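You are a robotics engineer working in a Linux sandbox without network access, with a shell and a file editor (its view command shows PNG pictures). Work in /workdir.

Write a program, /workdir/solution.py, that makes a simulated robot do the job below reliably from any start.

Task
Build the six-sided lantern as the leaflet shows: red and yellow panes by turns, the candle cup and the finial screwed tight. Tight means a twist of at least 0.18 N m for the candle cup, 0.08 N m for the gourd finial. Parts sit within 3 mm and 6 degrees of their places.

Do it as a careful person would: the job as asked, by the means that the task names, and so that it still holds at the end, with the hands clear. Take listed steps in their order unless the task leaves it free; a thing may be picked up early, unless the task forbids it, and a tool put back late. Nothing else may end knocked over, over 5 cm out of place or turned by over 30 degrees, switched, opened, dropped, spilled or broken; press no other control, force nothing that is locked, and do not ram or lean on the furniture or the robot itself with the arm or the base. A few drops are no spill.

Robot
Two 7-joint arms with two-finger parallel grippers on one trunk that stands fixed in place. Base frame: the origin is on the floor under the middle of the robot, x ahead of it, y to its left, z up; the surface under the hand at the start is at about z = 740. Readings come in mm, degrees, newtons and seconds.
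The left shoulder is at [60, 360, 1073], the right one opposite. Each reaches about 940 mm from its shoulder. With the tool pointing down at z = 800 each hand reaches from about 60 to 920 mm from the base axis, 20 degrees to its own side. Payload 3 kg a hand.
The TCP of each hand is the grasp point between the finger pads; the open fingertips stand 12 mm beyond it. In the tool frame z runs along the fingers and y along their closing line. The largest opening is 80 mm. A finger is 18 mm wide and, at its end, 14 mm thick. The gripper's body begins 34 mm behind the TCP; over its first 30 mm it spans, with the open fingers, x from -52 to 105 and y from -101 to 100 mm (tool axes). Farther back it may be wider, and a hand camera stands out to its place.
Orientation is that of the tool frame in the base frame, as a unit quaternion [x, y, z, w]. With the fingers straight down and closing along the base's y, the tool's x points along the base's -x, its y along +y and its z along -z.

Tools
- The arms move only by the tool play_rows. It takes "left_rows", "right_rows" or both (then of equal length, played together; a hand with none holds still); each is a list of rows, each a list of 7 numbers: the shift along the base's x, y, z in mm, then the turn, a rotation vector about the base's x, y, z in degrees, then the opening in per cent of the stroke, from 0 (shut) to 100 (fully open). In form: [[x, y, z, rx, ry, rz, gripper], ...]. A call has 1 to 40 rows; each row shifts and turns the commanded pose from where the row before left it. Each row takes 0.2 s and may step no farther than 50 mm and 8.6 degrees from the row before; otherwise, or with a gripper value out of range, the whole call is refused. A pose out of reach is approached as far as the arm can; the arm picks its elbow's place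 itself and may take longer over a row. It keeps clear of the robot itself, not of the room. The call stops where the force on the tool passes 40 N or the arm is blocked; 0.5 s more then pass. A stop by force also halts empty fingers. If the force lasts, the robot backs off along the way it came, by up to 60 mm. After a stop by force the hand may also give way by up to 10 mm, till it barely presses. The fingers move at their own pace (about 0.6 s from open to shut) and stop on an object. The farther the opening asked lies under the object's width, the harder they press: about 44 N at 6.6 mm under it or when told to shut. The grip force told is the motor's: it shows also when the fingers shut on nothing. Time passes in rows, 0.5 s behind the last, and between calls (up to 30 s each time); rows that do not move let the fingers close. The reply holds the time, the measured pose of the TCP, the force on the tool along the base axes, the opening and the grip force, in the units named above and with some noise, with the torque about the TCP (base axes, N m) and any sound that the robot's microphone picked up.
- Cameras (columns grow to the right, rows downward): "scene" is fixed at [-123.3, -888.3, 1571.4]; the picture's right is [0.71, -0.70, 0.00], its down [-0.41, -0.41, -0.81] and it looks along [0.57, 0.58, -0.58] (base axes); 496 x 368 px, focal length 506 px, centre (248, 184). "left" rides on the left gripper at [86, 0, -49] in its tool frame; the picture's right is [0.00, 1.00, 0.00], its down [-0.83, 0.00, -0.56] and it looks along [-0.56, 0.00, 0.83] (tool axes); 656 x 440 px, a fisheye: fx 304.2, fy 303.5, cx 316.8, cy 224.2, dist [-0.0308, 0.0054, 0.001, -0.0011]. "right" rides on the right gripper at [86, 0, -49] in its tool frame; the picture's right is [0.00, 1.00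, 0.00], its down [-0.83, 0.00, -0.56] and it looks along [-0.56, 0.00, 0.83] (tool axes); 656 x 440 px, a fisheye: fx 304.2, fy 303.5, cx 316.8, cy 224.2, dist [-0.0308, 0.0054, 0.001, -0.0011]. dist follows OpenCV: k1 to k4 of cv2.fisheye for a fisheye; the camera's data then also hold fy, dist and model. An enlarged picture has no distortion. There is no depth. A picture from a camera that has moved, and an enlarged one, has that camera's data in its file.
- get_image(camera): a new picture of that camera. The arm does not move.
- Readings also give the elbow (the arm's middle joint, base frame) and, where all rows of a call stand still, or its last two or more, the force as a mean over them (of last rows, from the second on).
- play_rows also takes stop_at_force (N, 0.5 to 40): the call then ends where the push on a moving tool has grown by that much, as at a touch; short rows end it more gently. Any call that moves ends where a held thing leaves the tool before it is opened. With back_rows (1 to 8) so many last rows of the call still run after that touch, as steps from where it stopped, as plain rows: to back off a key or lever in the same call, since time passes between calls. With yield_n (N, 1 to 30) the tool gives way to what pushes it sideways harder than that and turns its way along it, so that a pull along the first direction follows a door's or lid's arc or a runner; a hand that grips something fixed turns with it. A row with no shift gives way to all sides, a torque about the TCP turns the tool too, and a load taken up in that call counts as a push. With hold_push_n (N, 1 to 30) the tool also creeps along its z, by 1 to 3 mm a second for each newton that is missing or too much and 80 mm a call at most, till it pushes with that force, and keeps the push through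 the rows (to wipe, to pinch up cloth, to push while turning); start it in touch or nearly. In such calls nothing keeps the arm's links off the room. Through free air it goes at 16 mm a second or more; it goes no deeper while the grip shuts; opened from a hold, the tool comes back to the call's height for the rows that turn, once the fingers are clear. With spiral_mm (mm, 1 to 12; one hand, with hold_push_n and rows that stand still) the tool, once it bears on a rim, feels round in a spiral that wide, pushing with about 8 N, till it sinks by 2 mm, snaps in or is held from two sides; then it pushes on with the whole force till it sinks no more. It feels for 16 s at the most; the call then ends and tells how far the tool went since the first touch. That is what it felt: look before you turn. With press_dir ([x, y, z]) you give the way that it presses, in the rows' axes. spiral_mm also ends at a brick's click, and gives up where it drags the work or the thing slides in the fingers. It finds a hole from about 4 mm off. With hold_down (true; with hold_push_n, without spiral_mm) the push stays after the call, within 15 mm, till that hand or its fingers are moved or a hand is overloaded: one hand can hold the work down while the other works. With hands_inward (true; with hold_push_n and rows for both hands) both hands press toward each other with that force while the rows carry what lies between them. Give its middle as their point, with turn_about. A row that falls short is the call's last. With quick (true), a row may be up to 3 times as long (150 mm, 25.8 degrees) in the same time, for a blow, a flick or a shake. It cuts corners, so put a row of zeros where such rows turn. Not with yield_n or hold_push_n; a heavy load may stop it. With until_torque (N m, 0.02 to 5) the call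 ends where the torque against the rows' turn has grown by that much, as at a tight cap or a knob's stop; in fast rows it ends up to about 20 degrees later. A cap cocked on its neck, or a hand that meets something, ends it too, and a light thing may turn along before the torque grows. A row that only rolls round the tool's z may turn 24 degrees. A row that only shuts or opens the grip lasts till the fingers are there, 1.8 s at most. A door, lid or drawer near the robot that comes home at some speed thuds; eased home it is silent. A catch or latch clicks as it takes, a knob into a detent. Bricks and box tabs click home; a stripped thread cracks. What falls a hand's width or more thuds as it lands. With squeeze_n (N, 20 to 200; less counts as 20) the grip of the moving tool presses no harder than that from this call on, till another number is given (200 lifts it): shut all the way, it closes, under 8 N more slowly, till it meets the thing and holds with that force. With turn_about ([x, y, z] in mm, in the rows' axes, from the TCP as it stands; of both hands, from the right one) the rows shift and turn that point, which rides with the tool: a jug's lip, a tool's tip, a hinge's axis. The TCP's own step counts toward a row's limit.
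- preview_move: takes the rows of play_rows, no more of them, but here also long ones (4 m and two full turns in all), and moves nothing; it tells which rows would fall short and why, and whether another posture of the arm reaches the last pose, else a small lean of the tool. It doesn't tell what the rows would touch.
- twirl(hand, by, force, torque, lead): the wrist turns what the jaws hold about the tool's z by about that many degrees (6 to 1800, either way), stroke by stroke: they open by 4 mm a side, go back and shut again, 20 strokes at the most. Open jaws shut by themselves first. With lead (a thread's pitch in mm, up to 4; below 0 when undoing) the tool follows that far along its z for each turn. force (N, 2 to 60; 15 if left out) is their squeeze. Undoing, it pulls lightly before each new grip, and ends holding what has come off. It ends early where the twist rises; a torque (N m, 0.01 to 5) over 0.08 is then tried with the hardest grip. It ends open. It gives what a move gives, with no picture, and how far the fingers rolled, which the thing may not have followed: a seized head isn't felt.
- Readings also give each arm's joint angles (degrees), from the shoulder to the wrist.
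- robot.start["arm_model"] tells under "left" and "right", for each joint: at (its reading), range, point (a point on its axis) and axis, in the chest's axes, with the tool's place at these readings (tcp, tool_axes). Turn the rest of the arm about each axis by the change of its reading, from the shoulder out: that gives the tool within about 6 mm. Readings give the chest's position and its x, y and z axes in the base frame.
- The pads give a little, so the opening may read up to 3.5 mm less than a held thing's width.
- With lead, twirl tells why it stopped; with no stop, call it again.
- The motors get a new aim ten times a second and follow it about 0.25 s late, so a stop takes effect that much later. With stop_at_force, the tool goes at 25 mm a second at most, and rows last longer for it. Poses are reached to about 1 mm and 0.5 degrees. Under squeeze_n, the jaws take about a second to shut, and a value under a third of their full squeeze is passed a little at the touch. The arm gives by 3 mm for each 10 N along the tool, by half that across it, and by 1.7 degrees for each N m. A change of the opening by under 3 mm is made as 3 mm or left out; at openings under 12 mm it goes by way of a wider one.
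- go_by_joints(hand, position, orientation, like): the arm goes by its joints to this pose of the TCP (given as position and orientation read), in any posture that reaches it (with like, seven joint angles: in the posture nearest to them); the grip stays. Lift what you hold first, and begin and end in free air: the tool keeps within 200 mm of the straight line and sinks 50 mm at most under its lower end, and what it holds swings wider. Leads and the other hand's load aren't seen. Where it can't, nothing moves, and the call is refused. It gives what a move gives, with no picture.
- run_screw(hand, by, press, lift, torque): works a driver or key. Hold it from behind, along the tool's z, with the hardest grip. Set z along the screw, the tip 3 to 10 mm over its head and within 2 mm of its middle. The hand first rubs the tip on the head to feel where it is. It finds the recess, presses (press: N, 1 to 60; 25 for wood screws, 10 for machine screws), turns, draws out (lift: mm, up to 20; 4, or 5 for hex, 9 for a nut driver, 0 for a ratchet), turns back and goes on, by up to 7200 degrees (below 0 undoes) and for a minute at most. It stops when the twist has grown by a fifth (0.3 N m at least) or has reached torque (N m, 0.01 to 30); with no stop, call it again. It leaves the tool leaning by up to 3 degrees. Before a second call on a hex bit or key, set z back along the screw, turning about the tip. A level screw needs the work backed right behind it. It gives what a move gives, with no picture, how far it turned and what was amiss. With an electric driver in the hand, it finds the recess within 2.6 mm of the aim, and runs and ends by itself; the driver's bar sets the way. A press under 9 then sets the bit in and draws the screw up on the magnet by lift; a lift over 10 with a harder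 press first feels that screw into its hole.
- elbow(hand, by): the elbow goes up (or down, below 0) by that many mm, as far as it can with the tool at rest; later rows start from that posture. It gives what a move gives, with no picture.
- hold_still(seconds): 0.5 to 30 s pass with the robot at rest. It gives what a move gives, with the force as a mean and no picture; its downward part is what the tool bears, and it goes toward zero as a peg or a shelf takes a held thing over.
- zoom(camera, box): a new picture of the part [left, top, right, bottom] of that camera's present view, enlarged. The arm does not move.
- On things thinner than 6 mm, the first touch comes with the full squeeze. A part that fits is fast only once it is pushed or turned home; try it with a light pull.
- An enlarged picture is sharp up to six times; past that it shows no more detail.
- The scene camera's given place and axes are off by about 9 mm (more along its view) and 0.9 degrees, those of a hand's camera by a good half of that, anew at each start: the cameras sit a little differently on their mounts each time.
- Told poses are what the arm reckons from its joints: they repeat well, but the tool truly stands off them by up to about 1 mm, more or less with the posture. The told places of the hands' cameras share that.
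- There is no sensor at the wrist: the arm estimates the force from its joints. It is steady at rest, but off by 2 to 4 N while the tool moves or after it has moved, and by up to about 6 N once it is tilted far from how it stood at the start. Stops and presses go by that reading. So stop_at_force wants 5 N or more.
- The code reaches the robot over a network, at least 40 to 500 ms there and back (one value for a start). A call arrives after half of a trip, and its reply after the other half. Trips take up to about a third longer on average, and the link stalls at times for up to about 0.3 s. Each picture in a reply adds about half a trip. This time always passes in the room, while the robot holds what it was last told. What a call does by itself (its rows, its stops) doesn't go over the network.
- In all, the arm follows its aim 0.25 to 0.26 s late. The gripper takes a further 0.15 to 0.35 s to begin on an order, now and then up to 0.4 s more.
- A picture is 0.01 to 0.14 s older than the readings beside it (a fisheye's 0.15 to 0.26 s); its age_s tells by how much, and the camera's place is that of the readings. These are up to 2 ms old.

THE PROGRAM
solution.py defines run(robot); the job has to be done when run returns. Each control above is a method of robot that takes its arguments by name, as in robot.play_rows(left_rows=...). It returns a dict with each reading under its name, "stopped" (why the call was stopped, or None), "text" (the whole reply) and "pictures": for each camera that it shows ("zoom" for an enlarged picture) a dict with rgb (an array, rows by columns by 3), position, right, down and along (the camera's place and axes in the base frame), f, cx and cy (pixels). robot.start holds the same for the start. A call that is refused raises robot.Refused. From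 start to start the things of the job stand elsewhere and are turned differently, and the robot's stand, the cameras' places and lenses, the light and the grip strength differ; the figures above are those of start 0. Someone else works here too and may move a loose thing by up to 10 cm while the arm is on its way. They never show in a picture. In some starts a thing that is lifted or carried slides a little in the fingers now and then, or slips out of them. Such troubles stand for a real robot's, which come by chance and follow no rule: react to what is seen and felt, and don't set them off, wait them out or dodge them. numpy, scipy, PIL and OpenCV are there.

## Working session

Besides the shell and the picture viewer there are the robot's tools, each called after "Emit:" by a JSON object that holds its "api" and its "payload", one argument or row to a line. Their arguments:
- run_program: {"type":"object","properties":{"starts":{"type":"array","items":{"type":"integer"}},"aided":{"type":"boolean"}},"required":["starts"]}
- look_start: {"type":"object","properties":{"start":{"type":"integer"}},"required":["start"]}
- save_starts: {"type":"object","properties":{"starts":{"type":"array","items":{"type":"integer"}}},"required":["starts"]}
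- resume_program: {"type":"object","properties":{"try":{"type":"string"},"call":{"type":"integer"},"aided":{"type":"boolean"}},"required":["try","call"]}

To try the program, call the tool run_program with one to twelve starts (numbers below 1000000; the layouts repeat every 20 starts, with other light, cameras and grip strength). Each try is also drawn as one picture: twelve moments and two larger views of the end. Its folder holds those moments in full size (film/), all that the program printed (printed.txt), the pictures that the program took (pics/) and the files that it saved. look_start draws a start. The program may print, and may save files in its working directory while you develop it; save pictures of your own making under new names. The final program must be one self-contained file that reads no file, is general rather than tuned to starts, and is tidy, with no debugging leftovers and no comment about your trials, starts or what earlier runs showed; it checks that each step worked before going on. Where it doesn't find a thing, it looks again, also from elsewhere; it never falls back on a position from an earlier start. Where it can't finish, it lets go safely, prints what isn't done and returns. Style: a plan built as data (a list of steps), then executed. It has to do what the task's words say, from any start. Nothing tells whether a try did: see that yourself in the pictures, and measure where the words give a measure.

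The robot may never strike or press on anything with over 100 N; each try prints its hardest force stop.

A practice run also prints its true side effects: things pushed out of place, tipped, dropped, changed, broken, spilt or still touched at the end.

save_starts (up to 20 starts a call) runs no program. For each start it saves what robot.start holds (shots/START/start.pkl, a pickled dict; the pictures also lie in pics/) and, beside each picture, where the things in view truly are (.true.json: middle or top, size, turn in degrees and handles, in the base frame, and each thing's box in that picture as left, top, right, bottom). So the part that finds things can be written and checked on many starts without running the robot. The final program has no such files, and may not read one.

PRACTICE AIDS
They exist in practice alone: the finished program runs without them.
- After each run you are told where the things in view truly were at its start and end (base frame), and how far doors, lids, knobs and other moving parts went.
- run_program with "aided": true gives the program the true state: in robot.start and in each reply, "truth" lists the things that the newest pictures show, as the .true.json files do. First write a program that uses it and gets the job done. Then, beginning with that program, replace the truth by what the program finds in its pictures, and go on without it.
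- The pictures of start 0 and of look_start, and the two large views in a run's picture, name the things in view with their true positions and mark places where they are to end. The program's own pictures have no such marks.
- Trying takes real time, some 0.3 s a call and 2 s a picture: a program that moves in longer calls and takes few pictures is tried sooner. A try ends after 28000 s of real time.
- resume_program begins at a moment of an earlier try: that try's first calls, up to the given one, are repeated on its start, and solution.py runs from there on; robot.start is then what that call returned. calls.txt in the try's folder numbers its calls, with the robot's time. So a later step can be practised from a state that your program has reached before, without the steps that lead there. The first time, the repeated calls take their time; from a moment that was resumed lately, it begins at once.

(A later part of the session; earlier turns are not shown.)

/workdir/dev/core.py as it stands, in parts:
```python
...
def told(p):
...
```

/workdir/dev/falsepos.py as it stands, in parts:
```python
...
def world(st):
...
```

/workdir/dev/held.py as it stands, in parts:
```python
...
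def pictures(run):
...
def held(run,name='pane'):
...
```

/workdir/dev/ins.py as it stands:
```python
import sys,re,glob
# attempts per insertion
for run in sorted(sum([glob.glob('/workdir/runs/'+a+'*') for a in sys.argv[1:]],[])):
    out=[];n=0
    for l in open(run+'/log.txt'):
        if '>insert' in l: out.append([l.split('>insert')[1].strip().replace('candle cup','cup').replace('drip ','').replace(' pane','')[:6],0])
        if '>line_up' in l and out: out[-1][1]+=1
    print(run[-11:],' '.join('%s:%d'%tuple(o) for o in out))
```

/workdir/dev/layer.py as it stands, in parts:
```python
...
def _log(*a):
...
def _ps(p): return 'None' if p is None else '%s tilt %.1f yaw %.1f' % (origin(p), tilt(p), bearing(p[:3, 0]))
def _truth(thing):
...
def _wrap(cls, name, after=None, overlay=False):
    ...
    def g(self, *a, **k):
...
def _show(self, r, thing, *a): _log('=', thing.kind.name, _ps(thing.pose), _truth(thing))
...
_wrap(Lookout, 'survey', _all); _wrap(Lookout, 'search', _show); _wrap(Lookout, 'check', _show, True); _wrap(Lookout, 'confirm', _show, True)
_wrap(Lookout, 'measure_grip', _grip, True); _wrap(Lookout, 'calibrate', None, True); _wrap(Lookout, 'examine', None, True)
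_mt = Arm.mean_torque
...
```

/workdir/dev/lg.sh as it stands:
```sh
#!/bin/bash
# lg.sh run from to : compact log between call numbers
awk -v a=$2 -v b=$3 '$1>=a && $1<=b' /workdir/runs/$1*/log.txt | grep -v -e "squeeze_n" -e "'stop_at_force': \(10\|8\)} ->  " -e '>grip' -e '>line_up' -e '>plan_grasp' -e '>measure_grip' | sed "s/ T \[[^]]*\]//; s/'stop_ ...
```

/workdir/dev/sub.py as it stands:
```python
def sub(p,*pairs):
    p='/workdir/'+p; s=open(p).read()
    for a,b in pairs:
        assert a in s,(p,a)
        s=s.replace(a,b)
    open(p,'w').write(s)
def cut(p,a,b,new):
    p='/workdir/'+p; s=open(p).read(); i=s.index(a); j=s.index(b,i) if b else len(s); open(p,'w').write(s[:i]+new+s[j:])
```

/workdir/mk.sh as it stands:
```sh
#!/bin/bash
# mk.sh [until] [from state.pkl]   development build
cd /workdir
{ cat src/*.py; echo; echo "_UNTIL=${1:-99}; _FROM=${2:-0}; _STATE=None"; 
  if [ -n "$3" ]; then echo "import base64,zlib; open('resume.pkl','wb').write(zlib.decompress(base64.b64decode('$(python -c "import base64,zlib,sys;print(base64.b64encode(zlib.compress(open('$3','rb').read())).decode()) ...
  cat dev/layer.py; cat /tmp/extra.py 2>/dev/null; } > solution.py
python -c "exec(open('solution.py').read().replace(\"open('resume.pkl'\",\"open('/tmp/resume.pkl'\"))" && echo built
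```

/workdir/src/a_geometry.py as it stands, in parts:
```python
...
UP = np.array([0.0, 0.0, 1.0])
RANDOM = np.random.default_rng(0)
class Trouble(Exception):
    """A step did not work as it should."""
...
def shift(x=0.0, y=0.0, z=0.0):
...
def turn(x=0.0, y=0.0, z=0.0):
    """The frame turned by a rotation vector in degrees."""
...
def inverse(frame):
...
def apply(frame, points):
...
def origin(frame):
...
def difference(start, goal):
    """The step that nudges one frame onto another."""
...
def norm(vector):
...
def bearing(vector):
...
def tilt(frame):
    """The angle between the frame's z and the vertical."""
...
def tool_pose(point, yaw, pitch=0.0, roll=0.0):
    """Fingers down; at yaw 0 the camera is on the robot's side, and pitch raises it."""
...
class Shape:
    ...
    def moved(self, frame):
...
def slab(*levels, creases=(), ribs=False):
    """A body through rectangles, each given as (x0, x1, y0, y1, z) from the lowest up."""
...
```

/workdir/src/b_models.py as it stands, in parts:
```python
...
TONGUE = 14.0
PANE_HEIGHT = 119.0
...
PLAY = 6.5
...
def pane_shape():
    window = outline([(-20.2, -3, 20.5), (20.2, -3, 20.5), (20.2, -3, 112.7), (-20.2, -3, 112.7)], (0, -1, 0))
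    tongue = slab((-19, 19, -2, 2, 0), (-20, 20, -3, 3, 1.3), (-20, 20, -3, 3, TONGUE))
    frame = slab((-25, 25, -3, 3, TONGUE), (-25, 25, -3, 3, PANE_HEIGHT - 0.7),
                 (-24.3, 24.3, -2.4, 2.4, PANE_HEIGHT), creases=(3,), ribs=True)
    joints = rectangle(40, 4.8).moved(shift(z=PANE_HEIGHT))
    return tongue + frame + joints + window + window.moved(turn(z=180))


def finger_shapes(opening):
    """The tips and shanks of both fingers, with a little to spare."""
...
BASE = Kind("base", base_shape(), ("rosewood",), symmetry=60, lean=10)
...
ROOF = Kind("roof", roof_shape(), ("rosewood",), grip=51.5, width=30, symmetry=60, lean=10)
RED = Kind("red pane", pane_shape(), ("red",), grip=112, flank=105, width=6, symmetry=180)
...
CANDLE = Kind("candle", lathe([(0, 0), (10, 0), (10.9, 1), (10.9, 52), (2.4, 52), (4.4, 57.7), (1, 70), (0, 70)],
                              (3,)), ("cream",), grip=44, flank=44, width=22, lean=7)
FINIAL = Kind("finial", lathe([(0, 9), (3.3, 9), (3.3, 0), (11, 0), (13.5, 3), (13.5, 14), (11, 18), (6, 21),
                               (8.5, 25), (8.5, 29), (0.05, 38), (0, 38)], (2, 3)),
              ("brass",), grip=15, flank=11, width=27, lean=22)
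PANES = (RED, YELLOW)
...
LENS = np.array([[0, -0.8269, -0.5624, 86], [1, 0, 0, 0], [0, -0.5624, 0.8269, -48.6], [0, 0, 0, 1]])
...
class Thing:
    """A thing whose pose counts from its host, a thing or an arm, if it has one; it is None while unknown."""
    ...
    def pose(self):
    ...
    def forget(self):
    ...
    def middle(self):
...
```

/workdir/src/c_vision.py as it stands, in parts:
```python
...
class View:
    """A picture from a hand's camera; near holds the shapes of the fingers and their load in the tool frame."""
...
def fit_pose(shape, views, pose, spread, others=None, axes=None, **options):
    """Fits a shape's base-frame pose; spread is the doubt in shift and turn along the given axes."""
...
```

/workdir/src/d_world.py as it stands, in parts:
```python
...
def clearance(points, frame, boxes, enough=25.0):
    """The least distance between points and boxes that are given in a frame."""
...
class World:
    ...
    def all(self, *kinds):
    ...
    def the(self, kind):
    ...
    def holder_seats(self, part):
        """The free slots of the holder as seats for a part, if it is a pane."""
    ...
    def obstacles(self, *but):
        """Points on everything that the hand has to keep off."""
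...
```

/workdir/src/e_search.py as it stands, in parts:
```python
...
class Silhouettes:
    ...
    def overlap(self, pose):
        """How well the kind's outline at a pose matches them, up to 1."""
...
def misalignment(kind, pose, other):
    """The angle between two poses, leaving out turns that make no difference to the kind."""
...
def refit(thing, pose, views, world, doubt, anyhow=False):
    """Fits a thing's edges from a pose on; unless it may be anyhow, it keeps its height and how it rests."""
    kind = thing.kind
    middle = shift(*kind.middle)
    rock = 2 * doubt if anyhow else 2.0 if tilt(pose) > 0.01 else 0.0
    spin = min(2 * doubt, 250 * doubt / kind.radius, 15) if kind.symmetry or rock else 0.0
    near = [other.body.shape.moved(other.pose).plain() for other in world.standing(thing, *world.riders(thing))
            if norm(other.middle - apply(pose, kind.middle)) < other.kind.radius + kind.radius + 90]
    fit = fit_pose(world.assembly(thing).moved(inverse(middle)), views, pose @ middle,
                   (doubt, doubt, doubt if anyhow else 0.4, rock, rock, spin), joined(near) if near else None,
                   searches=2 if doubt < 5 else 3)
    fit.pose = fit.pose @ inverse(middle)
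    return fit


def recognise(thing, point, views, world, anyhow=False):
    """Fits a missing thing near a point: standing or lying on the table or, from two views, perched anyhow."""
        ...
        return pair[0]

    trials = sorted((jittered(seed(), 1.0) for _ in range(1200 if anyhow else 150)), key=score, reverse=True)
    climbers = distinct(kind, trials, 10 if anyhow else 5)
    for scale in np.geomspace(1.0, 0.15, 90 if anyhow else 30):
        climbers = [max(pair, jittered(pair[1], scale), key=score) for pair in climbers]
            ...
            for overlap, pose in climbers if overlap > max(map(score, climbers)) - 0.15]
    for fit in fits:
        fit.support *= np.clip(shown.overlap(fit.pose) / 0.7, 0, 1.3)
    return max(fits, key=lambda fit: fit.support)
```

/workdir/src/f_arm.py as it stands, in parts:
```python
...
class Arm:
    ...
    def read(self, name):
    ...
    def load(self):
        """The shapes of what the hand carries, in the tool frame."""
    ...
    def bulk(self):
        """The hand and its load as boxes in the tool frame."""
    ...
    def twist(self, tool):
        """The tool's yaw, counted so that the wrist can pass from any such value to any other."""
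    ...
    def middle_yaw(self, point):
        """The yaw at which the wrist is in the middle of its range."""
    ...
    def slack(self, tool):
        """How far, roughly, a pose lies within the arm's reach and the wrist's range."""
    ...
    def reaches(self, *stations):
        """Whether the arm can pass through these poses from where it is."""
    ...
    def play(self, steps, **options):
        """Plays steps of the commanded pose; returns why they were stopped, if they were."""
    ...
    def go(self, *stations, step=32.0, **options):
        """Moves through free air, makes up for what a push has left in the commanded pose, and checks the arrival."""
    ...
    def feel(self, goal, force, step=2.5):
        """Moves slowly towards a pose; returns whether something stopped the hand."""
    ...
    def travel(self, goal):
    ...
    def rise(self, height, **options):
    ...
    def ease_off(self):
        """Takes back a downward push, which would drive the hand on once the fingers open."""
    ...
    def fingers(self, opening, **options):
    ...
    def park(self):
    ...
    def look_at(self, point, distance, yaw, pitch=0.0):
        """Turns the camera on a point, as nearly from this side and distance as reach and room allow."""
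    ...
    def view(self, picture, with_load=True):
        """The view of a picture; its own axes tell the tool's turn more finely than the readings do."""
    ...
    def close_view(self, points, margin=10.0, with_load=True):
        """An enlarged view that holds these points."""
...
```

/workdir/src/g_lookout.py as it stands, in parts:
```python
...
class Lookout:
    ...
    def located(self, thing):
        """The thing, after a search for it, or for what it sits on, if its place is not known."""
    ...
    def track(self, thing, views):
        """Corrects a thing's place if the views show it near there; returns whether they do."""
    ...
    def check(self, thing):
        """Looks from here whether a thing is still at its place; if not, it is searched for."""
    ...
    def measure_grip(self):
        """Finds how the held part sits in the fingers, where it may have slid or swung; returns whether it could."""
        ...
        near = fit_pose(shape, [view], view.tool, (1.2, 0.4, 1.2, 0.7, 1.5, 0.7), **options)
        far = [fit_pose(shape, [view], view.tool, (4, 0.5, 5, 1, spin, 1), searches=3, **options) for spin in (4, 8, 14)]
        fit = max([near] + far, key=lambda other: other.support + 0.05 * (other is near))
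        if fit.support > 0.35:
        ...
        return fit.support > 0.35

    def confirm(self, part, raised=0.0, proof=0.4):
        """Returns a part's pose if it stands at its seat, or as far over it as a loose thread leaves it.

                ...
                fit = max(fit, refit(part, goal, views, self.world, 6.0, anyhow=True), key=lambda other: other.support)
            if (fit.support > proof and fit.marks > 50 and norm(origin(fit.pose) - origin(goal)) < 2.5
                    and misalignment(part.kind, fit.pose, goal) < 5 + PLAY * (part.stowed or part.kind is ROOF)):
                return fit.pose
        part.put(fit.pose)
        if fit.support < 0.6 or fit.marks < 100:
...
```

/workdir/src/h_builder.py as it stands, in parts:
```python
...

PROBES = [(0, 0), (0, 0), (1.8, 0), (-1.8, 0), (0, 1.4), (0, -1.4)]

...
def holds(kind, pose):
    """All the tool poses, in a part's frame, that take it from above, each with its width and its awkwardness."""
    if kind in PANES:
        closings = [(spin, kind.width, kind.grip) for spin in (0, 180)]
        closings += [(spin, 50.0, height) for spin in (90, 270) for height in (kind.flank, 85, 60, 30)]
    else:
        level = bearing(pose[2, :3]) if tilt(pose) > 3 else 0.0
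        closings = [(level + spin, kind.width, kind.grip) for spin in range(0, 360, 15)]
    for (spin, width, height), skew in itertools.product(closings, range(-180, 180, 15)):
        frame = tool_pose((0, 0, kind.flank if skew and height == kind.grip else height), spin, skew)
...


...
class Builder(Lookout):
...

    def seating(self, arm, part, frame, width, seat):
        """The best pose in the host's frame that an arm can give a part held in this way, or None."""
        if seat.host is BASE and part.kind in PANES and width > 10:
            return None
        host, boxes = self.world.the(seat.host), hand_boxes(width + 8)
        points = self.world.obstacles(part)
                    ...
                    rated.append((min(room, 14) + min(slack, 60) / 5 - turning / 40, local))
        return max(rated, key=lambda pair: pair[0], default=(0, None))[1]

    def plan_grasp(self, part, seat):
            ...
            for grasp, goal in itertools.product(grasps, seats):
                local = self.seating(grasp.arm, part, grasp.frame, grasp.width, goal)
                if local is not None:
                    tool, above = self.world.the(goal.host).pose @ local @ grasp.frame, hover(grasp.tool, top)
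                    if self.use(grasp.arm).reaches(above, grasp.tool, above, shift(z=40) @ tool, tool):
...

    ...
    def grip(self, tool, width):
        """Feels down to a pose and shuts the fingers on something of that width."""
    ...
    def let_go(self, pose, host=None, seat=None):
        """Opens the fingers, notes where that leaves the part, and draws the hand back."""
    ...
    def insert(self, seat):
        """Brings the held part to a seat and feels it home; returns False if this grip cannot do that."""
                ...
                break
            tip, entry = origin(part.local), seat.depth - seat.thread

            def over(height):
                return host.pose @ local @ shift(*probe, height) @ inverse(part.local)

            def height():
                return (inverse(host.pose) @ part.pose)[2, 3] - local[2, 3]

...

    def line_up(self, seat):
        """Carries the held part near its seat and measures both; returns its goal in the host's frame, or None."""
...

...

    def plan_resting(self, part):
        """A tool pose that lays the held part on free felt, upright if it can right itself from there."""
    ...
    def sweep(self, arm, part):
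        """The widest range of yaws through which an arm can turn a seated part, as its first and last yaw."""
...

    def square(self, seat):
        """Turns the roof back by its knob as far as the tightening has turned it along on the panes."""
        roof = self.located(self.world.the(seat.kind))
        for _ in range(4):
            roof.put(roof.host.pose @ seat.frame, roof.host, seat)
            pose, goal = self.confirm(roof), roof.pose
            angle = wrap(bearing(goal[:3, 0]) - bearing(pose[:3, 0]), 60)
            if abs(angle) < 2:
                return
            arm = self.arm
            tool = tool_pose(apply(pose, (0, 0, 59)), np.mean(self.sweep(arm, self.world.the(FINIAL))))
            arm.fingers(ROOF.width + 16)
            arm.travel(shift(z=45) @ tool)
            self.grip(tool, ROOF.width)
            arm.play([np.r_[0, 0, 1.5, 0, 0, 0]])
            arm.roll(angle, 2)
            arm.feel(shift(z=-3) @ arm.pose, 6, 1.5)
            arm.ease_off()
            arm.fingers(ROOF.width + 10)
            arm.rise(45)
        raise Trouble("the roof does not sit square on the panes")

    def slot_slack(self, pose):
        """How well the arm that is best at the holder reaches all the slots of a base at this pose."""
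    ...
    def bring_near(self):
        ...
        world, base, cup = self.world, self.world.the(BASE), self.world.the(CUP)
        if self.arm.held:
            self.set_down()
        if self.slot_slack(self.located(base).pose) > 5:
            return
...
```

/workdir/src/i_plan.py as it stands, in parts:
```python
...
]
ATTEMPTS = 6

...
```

```bash
cd /workdir && python - <<'E'
exec(open('dev/sub.py').read())
sub('src/b_models.py',("""    frame = slab((-25, 25, -3, 3, TONGUE), (-25, 25, -3, 3, PANE_HEIGHT - 0.7),
                 (-24.3, 24.3, -2.4, 2.4, PANE_HEIGHT), creases=(3,), ribs=True)""",
"""    frame = slab((-24, 24, -2.2, 2.2, TONGUE), (-25, 25, -3, 3, TONGUE + 1), (-25, 25, -3, 3, PANE_HEIGHT - 1),
                 (-24, 24, -2.4, 2.4, PANE_HEIGHT), creases=(4,), ribs=True)"""))
sub('src/e_search.py',("rock = 2 * doubt if anyhow else 2.0 if tilt(pose) > 0.01 else 0.0",
"""level = abs(pose[2, 1 if kind in PANES else 2]) > 0.99999
    rock = 2 * doubt if anyhow else 0.0 if level else 2.0"""),
("""    for fit in fits:
        fit.support *= np.clip(shown.overlap(fit.pose) / 0.7, 0, 1.3)
""","""    if kind in PANES:
        best = max(fits, key=lambda fit: fit.support).pose
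        fits += [refit(thing, best @ shift(z=length) @ turn(y=180), views, world, 3.0, anyhow)
                 for length in (PANE_HEIGHT, PANE_HEIGHT + TONGUE)]
    for fit in fits:
        fit.support *= np.clip(shown.overlap(fit.pose) / 0.7, 0, 1.3) * (0.93 if anyhow else 1)
"""))
E
cat > /tmp/t2.py <<'E'
exec(open('/workdir/dev/falsepos.py').read().split("if __name__=='__main__':\n  for")[0])
run='/workdir/runs/023_start48'; z=pictures(run); st=pickle.load(open(run+'/state_08.pkl','rb')); w=world(st); a=st['arms'][1]
pane=min([t for t in w.all(RED) if t.stowed],key=lambda t:norm(t.middle[:2]-[650,257])); pane.forget()
for n,true in ((244,(477,114,743)),(286,(589,277,743)),(312,(460,219,743)),(373,(686,252,809)),(397,(468,208,743)),(420,(491,216,743)),(597,(464,223,743)),(619,(452,244,743))):
    cs=sorted(c for c in z if c<=n)[-2:]; views=[]
    for c in cs:
        p=load(z[c]); views.append(View(p,told(p)@inverse(LENS),a[0],finger_shapes(40),a[2]))
    for anyhow in (False,True):
      for rep in range(2):
        f=recognise(pane,np.array(true)+RANDOM.normal(0,5,3),views,w,anyhow)
        print(n,anyhow,'%.2f'%f.support,'err',(apply(f.pose,RED.middle)-true).round(1),'tilt %.1f'%tilt(f.pose),'top at %.0f'%bearing(f.pose[:3,2]), end=' | ')
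    print()
E
python /tmp/t2.py
```

```text
244 False 0.82 err [-1.1  0.7 -2.7] tilt 90.0 top at -179 | 244 False 0.82 err [-1.1  0.7 -2.7] tilt 90.0 top at -179 | 244 True 0.81 err [-1.2  0.7 -3. ] tilt 89.3 top at -180 | 244 True 0.82 err [-1.2  0.7 -3. ] tilt 89.3 top at -180 | 
286 False 0.79 err [-2.5  2.  -2.4] tilt 90.0 top at 63 | 286 False 0.80 err [-2.5  2.  -2.4] tilt 90.0 top at 63 | 286 True 0.79 err [-2.6  1.8 -2.5] tilt 90.9 top at 63 | 286 True 0.80 err [-2.4  1.9 -2.8] tilt 90.7 top at 63 | 
312 False 0.83 err [-1.6  0.2 -0.8] tilt 90.0 top at 116 | 312 False 0.83 err [-1.6  0.1 -0.9] tilt 90.0 top at 116 | 312 True 0.79 err [-1.9 -0.2 -2. ] tilt 89.2 top at 116 | 312 True 0.80 err [-1.8 -0.3 -2. ] tilt 89.2 top at 116 | 
373 False 0.20 err [ 38.7  -8.6 -66. ] tilt 90.0 top at 168 | 373 False 0.21 err [ 28.3  -8.4 -66.1] tilt 90.0 top at -10 | 373 True 0.57 err [ -8.8   0.6 -11.4] tilt 37.4 top at -8 | 373 True 0.44 err [ -4.2  -1.5 -14.7] tilt 37.6 top at -8 | 
397 False 0.80 err [-2.6  1.1 -0.8] tilt 90.0 top at 115 | 397 False 0.80 err [-2.6  1.1 -0.8] tilt 90.0 top at 115 | 397 True 0.81 err [-2.5  0.9 -1. ] tilt 90.5 top at 115 | 397 True 0.83 err [-1.8  0.6 -2.1] tilt 91.1 top at 115 | 
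420 False 0.72 err [-1.8  0.3 -0.7] tilt 90.0 top at 79 | 420 False 0.71 err [-1.8  0.3 -0.7] tilt 90.0 top at 79 | 420 True 0.62 err [-3.8  1.4  4.8] tilt 87.1 top at 80 | 420 True 0.62 err [-4.4  1.3  6.9] tilt 89.2 top at 79 | 
597 False 0.84 err [-1.3 -0.5 -0.8] tilt 90.0 top at 116 | 597 False 0.84 err [-1.3 -0.5 -0.8] tilt 90.0 top at 116 | 597 True 0.79 err [-1.  -0.6 -1.5] tilt 89.2 top at 116 | 597 True 0.81 err [-1.3 -0.6 -1.3] tilt 89.2 top at 116 | 
619 False 0.76 err [-1.8 -0.5 -1.1] tilt 90.0 top at 130 | 619 False 0.76 err [-1.8 -0.5 -1.1] tilt 90.0 top at 130 | 619 True 0.75 err [-2.8  0.6 -1.2] tilt 90.4 top at 130 | 619 True 0.79 err [-2.  -0.3 -1.2] tilt 89.0 top at 130 | 
```

```bash
cd /workdir && cat > /tmp/t3.py <<'E'
exec(open('/workdir/dev/held.py').read().split("if __name__")[0])
for run in ['020_start42','020_start51','023_start49','023_start52','023_start53','023_start55','023_start56','023_start57','023_start59']:
    for n,p,tool,mount,tr in list(held('/workdir/runs/'+run,'take candle candle'))[:3]:
        if not tr or 'cup' in str(tr): continue
        v=View(p,tool,mount,finger_shapes(22)); local=inverse(tool_pose((0,0,44),0)); shape=CANDLE.shape.moved(local); out=[]
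        for bal in (False,True):
            fs=[fit_pose(shape,[v],tool,(1.2,.4,1.2,.7,1.5,.7),axes=tool,balanced=bal)]+[fit_pose(shape,[v],shift(z=-d)@tool,(4,.5,5,1,s,1),axes=tool,searches=3,balanced=bal) for d,s in ((0,4),(0,8),(0,14),(10,8),(20,8))]
            f=max(fs,key=lambda f:f.support+.05*(f is fs[0])); P=f.pose@local
            out.append(' '.join('%.2f'%g.support for g in fs)+' err %s tilt %.0f/%s'%((apply(P,CANDLE.middle)-tr[0]).round(1),tilt(P),tr[1]))
        print(run[-2:],n,' | '.join(out))
E
sed -i "s/'take candle candle'/'take candle candle\\\\n'/" /tmp/t3.py; python /tmp/t3.py
```

```text
42 190 0.71 0.71 0.71 0.71 0.40 0.41 err [ 0.2 -1.5 -2.3] tilt 2/1 | 0.67 0.69 0.69 0.69 0.36 0.37 err [ 0.3 -1.6 -2.4] tilt 2/1
51 300 0.69 0.69 0.69 0.69 0.42 0.36 err [ 0.7  0.  -1.8] tilt 2/0 | 0.63 0.65 0.65 0.65 0.65 0.34 err [ 0.8 -0.2 -2. ] tilt 2/0
49 171 0.60 0.60 0.60 0.60 0.36 0.30 err [0.7 1.1 0.1] tilt 1/1 | 0.63 0.63 0.63 0.63 0.35 0.33 err [0.8 1.2 0. ] tilt 1/1
52 185 0.66 0.66 0.66 0.66 0.40 0.39 err [ 0.1  0.4 -1.3] tilt 2/1 | 0.63 0.63 0.63 0.63 0.35 0.30 err [ 0.3  0.2 -1.5] tilt 2/1
53 226 0.67 0.58 0.67 0.59 0.35 0.37 err [ 1.1  1.4 -1.8] tilt 2/1 | 0.63 0.65 0.64 0.64 0.64 0.29 err [ 0.9  1.6 -2. ] tilt 2/1
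55 160 0.68 0.68 0.68 0.68 0.41 0.41 err [-0.3 -0.9 -1.1] tilt 1/0 | 0.65 0.63 0.63 0.63 0.37 0.36 err [-0.1 -1.  -1.2] tilt 1/0
56 174 0.71 0.64 0.71 0.71 0.39 0.40 err [ 0.3 -1.  -2.1] tilt 2/0 | 0.68 0.67 0.67 0.67 0.35 0.37 err [ 0.5 -1.1 -2.2] tilt 2/0
57 202 0.73 0.74 0.74 0.74 0.42 0.43 err [ 1.4  0.6 -0.5] tilt 1/0 | 0.72 0.73 0.73 0.73 0.38 0.38 err [ 1.4  0.7 -0.6] tilt 1/0
59 177 0.25 0.27 0.27 0.35 0.44 0.66 err [0.4 0.2 0.9] tilt 14/10 | 0.17 0.20 0.20 0.34 0.54 0.54 err [0.4 0.2 2.3] tilt 10/10
59 180 0.28 0.29 0.29 0.29 0.67 0.67 err [-0.2  0.2  3.1] tilt 2/1 | 0.18 0.21 0.21 0.21 0.61 0.61 err [0.2 0.5 2.8] tilt 1/1
59 188 0.28 0.28 0.32 0.32 0.67 0.68 err [-0.4 -0.2  2.1] tilt 1/1 | 0.18 0.22 0.22 0.38 0.63 0.61 err [-0.5 -0.3  2.2] tilt 2/1
```

```bash
cd /workdir && python - <<'E'
exec(open('dev/sub.py').read())
sub('src/g_lookout.py',("""        far = [fit_pose(shape, [view], view.tool, (4, 0.5, 5, 1, spin, 1), searches=3, **options) for spin in (4, 8, 14)]
""","""        far = [fit_pose(shape, [view], shift(z=-slide) @ view.tool, (4, 0.5, 5, 1, spin, 1), searches=3, **options)
               for slide, spin in ((0, 4), (0, 8), (0, 14), (10, 8), (20, 8))]
"""),
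("""            if (fit.support > proof and fit.marks > 50 and norm(origin(fit.pose) - origin(goal)) < 2.5
                    and misalignment(part.kind, fit.pose, goal) < 5 + PLAY * (part.stowed or part.kind is ROOF)):
                return fit.pose
""","""            miss = origin(fit.pose) - origin(goal)
            if (fit.support > proof and fit.marks > 50 and norm(miss[:2]) < 4 and abs(miss[2]) < 3
                    and misalignment(part.kind, fit.pose, goal) < 5 + PLAY * (part.stowed or part.kind is ROOF)):
                return
"""),
("""        \"\"\"Returns a part's pose if it stands at its seat, or as far over it as a loose thread leaves it.""",
 """        \"\"\"Makes sure that a part stands at its seat, or as far over it as a loose thread leaves it."""))
open('src/g_lookout.py','a').write('''
    def measure_seated(self, part):
        """The exact pose of a part on its host, from two opposite sides so that the camera's errors cancel."""
        arm, host, views = self.arm, part.host, []
        points = np.vstack([part.hull, host.hull])
        yaws = arm.middle_yaw(host.middle) + np.array([-90, 90])
        for yaw in sorted(yaws, key=lambda yaw: abs(yaw - arm.twist(arm.pose))):
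            arm.look_at((part.middle + host.middle) / 2, 260, yaw)
            views.append(arm.close_view(points, 15))
        if not self.track(host, views):
            host.forget()
            raise Trouble(f"the {host.kind.name} has been moved")
        fits = [refit(part, part.pose, views, self.world, doubt, anyhow=True) for doubt in (1.0, 3.0, 3.0)]
        fit = max(fits, key=lambda fit: fit.support)
        if fit.support < 0.4:
            raise Trouble(f"the {part.kind.name} is not seen on the {host.kind.name}")
        return fit.pose
''')
sub('src/h_builder.py',
("PROBES = [(0, 0), (0, 0), (1.8, 0), (-1.8, 0), (0, 1.4), (0, -1.4)]",
 """# Where a pane's tongue feels for its slot, along and across the camera's line of sight.
PROBES = [(0, 0), (0.9, 0), (2.2, 0), (-1.5, 0), (0, 1.4), (0, -1.4), (4, 0), (-3.5, 0)]"""),
("""    def seating(self, arm, part, frame, width, seat):
        \"\"\"The best pose in the host's frame that an arm can give a part held in this way, or None.\"\"\"
        if seat.host is BASE and part.kind in PANES and width > 10:
            return None
""","""    def seatings(self, arm, part, frame, width, seat):
        \"\"\"The poses in the host's frame, best first, that an arm can give a part held in this way.\"\"\"
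        if seat.host is BASE and part.kind in PANES and width > 10:
            return []
"""),
("        return max(rated, key=lambda pair: pair[0], default=(0, None))[1]\n","        return [local for _, local in sorted(rated, key=lambda pair: -pair[0])]\n"),
("""                local = self.seating(grasp.arm, part, grasp.frame, grasp.width, goal)
                if local is not None:
""","""                for local in self.seatings(grasp.arm, part, grasp.frame, grasp.width, goal)[:1]:
"""),
("""            tip, entry = origin(part.local), seat.depth - seat.thread

            def over(height):
                return host.pose @ local @ shift(*probe, height) @ inverse(part.local)
""","""            tip, entry = origin(part.local), seat.depth - seat.thread
            aside = turn(z=arm.twist(arm.pose))[:2, :2] @ probe

            def over(height):
                return shift(*aside, height) @ host.pose @ local @ inverse(part.local)
"""))
cut('src/h_builder.py',"    def line_up(self, seat):","    def plan_resting",'''    def plan_approach(self, seat):
        """The held part's goal in the host's frame and the way to where it waits; two Nones if out of reach."""
        arm, part, host = self.arm, self.arm.held, self.world.the(seat.host)
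        points, boxes = self.world.obstacles(), arm.bulk()
        for local in self.seatings(arm, part, inverse(part.local), arm.opening, seat)[:6]:
            home = host.pose @ local @ inverse(part.local)
            tool = shift(z=seat.depth - seat.thread + 13) @ home
            ways = [(host.pose @ seat.frame)[:3, 1]] if part.kind in PANES else [tool[:3, 1], -tool[:3, 1]]
            waits = [shift(*way * seat.aside * share + UP * lift) @ tool
                     for lift in (0, 30, 60, 120) for share in (1, 0.5) for way in ways]
            waits = [wait for wait in waits if arm.slack(wait) > 5 and clearance(points, wait, boxes) > 11]
            for stations in map(arm.route, waits[:2] + [tool]):
                if arm.reaches(*stations, tool, home):
                    return local, stations
        return None, None

    def line_up(self, seat):
        """Carries the held part near its seat and measures both; returns its goal in the host's frame, or None."""
        arm, part, host = self.arm, self.arm.held, self.world.the(seat.host)
        for _ in range(4):
            self.located(host)
            local, stations = self.plan_approach(seat)
            if local is None:
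                break
            before = host.pose @ local @ inverse(part.local)
            arm.go(*stations)
            measured = self.measure_grip()
            self.check(host)
            after = host.pose @ local @ inverse(part.local)
            if measured and norm(difference(stations[-1], arm.pose)) < 6 and norm(difference(before, after)) < 8:
                return local
        return None

    def set_down(self):
        """Leaves the held part where it can be taken anew: a pane in the holder, else on free felt."""
        if not any(self.insert(seat) for seat in self.world.holder_seats(self.arm.held)):
            self.lay_down()

    def lay_down(self):
        arm, part = self.arm, self.arm.held
        tool = self.plan_resting(part)
        arm.travel(shift(z=18) @ tool)
        arm.feel(shift(z=-4) @ tool, 6)
        self.let_go(part.pose)
        part.forget()

''')
cut('src/h_builder.py',"    def square(self, seat):","    def slot_slack",'''    def square(self, seat):
        """Sets the roof right by its knob, as far as the tightening has turned or shifted it on the panes."""
        roof = self.located(self.world.the(seat.kind))
        for offset, angle in ((1.5, 2), (1.5, 2), (2, 3), (2, 3), (2.5, 4.5)):
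            pose = self.measure_seated(roof)
            miss = difference(pose, roof.pose)
            if norm(miss[:2]) < offset and abs(miss[5]) < angle:
                return
            arm = self.arm
            tool = tool_pose(apply(pose, (0, 0, 59)), np.mean(self.sweep(arm, self.world.the(FINIAL))))
            arm.fingers(ROOF.width + 16)
            arm.travel(shift(z=45) @ tool)
            self.grip(tool, ROOF.width)
            arm.play([np.r_[0, 0, 1.5, 0, 0, 0]])
            arm.play([np.r_[miss[:2], 0, 0, 0, miss[5]] / 4] * 4)
            arm.feel(shift(z=-3) @ arm.pose, 6, 1.5)
            arm.ease_off()
            arm.fingers(ROOF.width + 10)
            arm.rise(45)
        raise Trouble("the roof does not sit square on the panes")

''')
sub('src/h_builder.py',("""        if self.arm.held:
            self.set_down()
        self.arm.park()""","""        if self.arm.held:
            self.lay_down()
        self.arm.park()"""))
sub('src/i_plan.py',("ATTEMPTS = 6","ATTEMPTS = 12"))
sub('dev/layer.py',("_wrap(Lookout, 'measure_grip'","""def _ms(self, r, part):
    t = Thing(part.kind, r); _log('= seated', _ps(r), 'miss', difference(r, part.pose), _truth(t)); _show(self, r, part.host)
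_wrap(Lookout, 'measure_seated', _ms, True)
_wrap(Lookout, 'measure_grip'"""))
E
grep -n "seating(" src/*.py; tail -3 runs/023_start53/calls.txt; grep -n '#### step 15' runs/023_start5[37]/log.txt; ./mk.sh 99 15 runs/023_start53/state_15.pkl
```

```text
561 967.9 s play_rows
562 969.7 s play_rows
563 975.3 s play_rows
runs/023_start53/log.txt:439: 548  947.6  #### step 15 square the roof
runs/023_start57/log.txt:422: 548  948.9  #### step 15 square the roof
built
```

Emit:
{"api": "resume_program", "payload": {
  "try": "023_start53",
  "call": 548,
  "aided": true
}}

```text
start 53: the program ran to its end; ended at 993 s after 23 calls; force stops 0; side effects: none; picture: runs/024_start53/film.png
truly, at the start (base frame, mm): lantern base middle [539.0, -127.0, 763.0], turned -94.0 degrees; drip pan middle [400.0, -125.0, 746.0], turned -127.0 degrees; battery candle middle [406.0, -380.0, 775.0], turned 13.0 degrees; red lantern pane middle [434.0, 188.0, 806.0], turned -87.0 degrees; yellow lantern pane middle [500.0, 192.0, 806.0], turned -87.0 degrees; red lantern pane middle [439.0, 116.0, 806.0], turned -87.0 degrees; yellow lantern pane middle [504.0, 120.0, 806.0], turned -87.0 degrees; red lantern pane middle [509.0, 48.0, 806.0], turned -87.0 degrees; yellow lantern pane middle [443.0, 44.0, 806.0], turned -87.0 degrees; lantern roof middle [598.0, -346.0, 772.0], turned 2.0 degrees; candle cup middle [352.0, -343.0, 757.0], turned 58.0 degrees; gourd finial middle [335.0, -260.0, 759.0], turned -73.0 degrees; panel holder middle [466.0, 118.0, 750.0], turned -87.0 degrees; steel infuser middle [503.0, -530.0, 759.0], turned -90.0 degrees; small pitcher middle [398.0, -560.0, 771.0], turned -110.0 degrees; leaflet middle [827.0, -220.0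, 873.0], turned -83.0 degrees
truly, at the end (base frame, mm): lantern base middle [538.0, -129.0, 763.0], turned -100.0 degrees; red lantern pane middle [490.0, -121.0, 817.0], turned -100.0 degrees; yellow lantern pane middle [507.0, -166.0, 817.0], turned -40.0 degrees; red lantern pane middle [568.0, -93.0, 817.0], turned -40.0 degrees; yellow lantern pane middle [521.0, -84.0, 817.0], turned -160.0 degrees; red lantern pane middle [554.0, -175.0, 817.0], turned -160.0 degrees; yellow lantern pane middle [585.0, -138.0, 817.0], turned -100.0 degrees; lantern roof middle [537.0, -129.0, 900.0], turned 20.0 degrees; gourd finial middle [537.0, -129.0, 939.0], turned -60.0 degrees; small pitcher middle [398.0, -560.0, 771.0], turned -110.0 degrees; steel infuser middle [503.0, -530.0, 759.0], turned -90.0 degrees; tasting cup middle [378.0, -670.0, 756.0], turned -90.0 degrees; clay pot lid middle [498.0, -615.0, 753.0], turned -90.0 degrees; small clay pot middle [603.0, -569.0, 765.0], turned -78.0 degrees; tasting cup middle [373.0, -760.0, 756.0], turned -90.0 degrees
The lantern is built.
```

```bash
cd /workdir && W=200 dev/lg.sh 024_start53 0 9999; python dev/mont.py runs/024_start53 1 1.6 'o055[0-5]_measure_s*.jpg' && echo ok
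```

```text
 548 0.0 #### step 15 square the roof
 548 0.0 >square roof
 548 0.0 >measure_seated roof
 552 957.1 fits ['0.60', '0.63', '0.63', '0.63'] state [-1.8 -1.6 -0.5 -0. -0. -2.4]
 552 957.1 = seated [ 535.4 -131.4 867. ] tilt 0.0 yaw -102.4 miss [1.7 1.6 0.5 0. 0. 2.4] | err [-0.6 -0.4 -1. ] true [536.0, -131.0, 900.0] tilt 0 yaw 18.0
 552 957.1 = base [ 537.1 -129.8 739.5] tilt 0.0 yaw -160.0 | err [-0.9 -0.8 -0.5] true [538.0, -129.0, 763.0] tilt 0 yaw -100.0
 557 967.5 play 4 {saf: 7} -> [ 535.2 -131.6 925.8] yaw -86 F [-0.9, 1.1, 0.9] w 46.2
 561 972.8 play 3 {saf: 6} -> [ 536.9 -129.8 925.8] yaw -84 F [-0.4, -0.8, 2.1] w 28.8
 563 976.0 >measure_seated roof
 567 985.7 fits ['0.61', '0.65', '0.65', '0.65'] state [-0.3 -0. -0.6 -0.1 -0.1 -0.4]
 567 985.7 = seated [ 536.9 -129.9 866.8] tilt 0.1 yaw -100.4 miss [0.3 0.1 0.6 0.1 0.1 0.4] | err [-0.1 -0.8 -1.2] true [537.0, -129.0, 900.0] tilt 0 yaw 20.0
 567 985.7 = base [ 537.2 -129.8 739.4] tilt 0.0 yaw -160.1 | err [-0.8 -0.8 -0.6] true [538.0, -129.0, 763.0] tilt 0 yaw -100.0
 567 985.7 #### step 16 take the hands away
 568 992.8 end cpu 2
ok
```

```bash
cd /workdir && ./mk.sh && cat > dev/brief.sh <<'E'
#!/bin/bash
# brief.sh run : troubles and attempts per start
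cd /workdir
python dev/ins.py $1 | sed 's/[a-z]*:1\b//g; s/  */ /g' > /tmp/ins.txt
for d in runs/$1*; do echo "== $(grep ${d: -11} /tmp/ins.txt | cut -c1-150) | $(tail -1 $d/log.txt | cut -c1-30)"; grep -E '!!' $d/log.txt | sed 's/  */ /g' | cut -c1-120 | head -${N:-8}; done
E
chmod +x dev/brief.sh
```

```text
built
```

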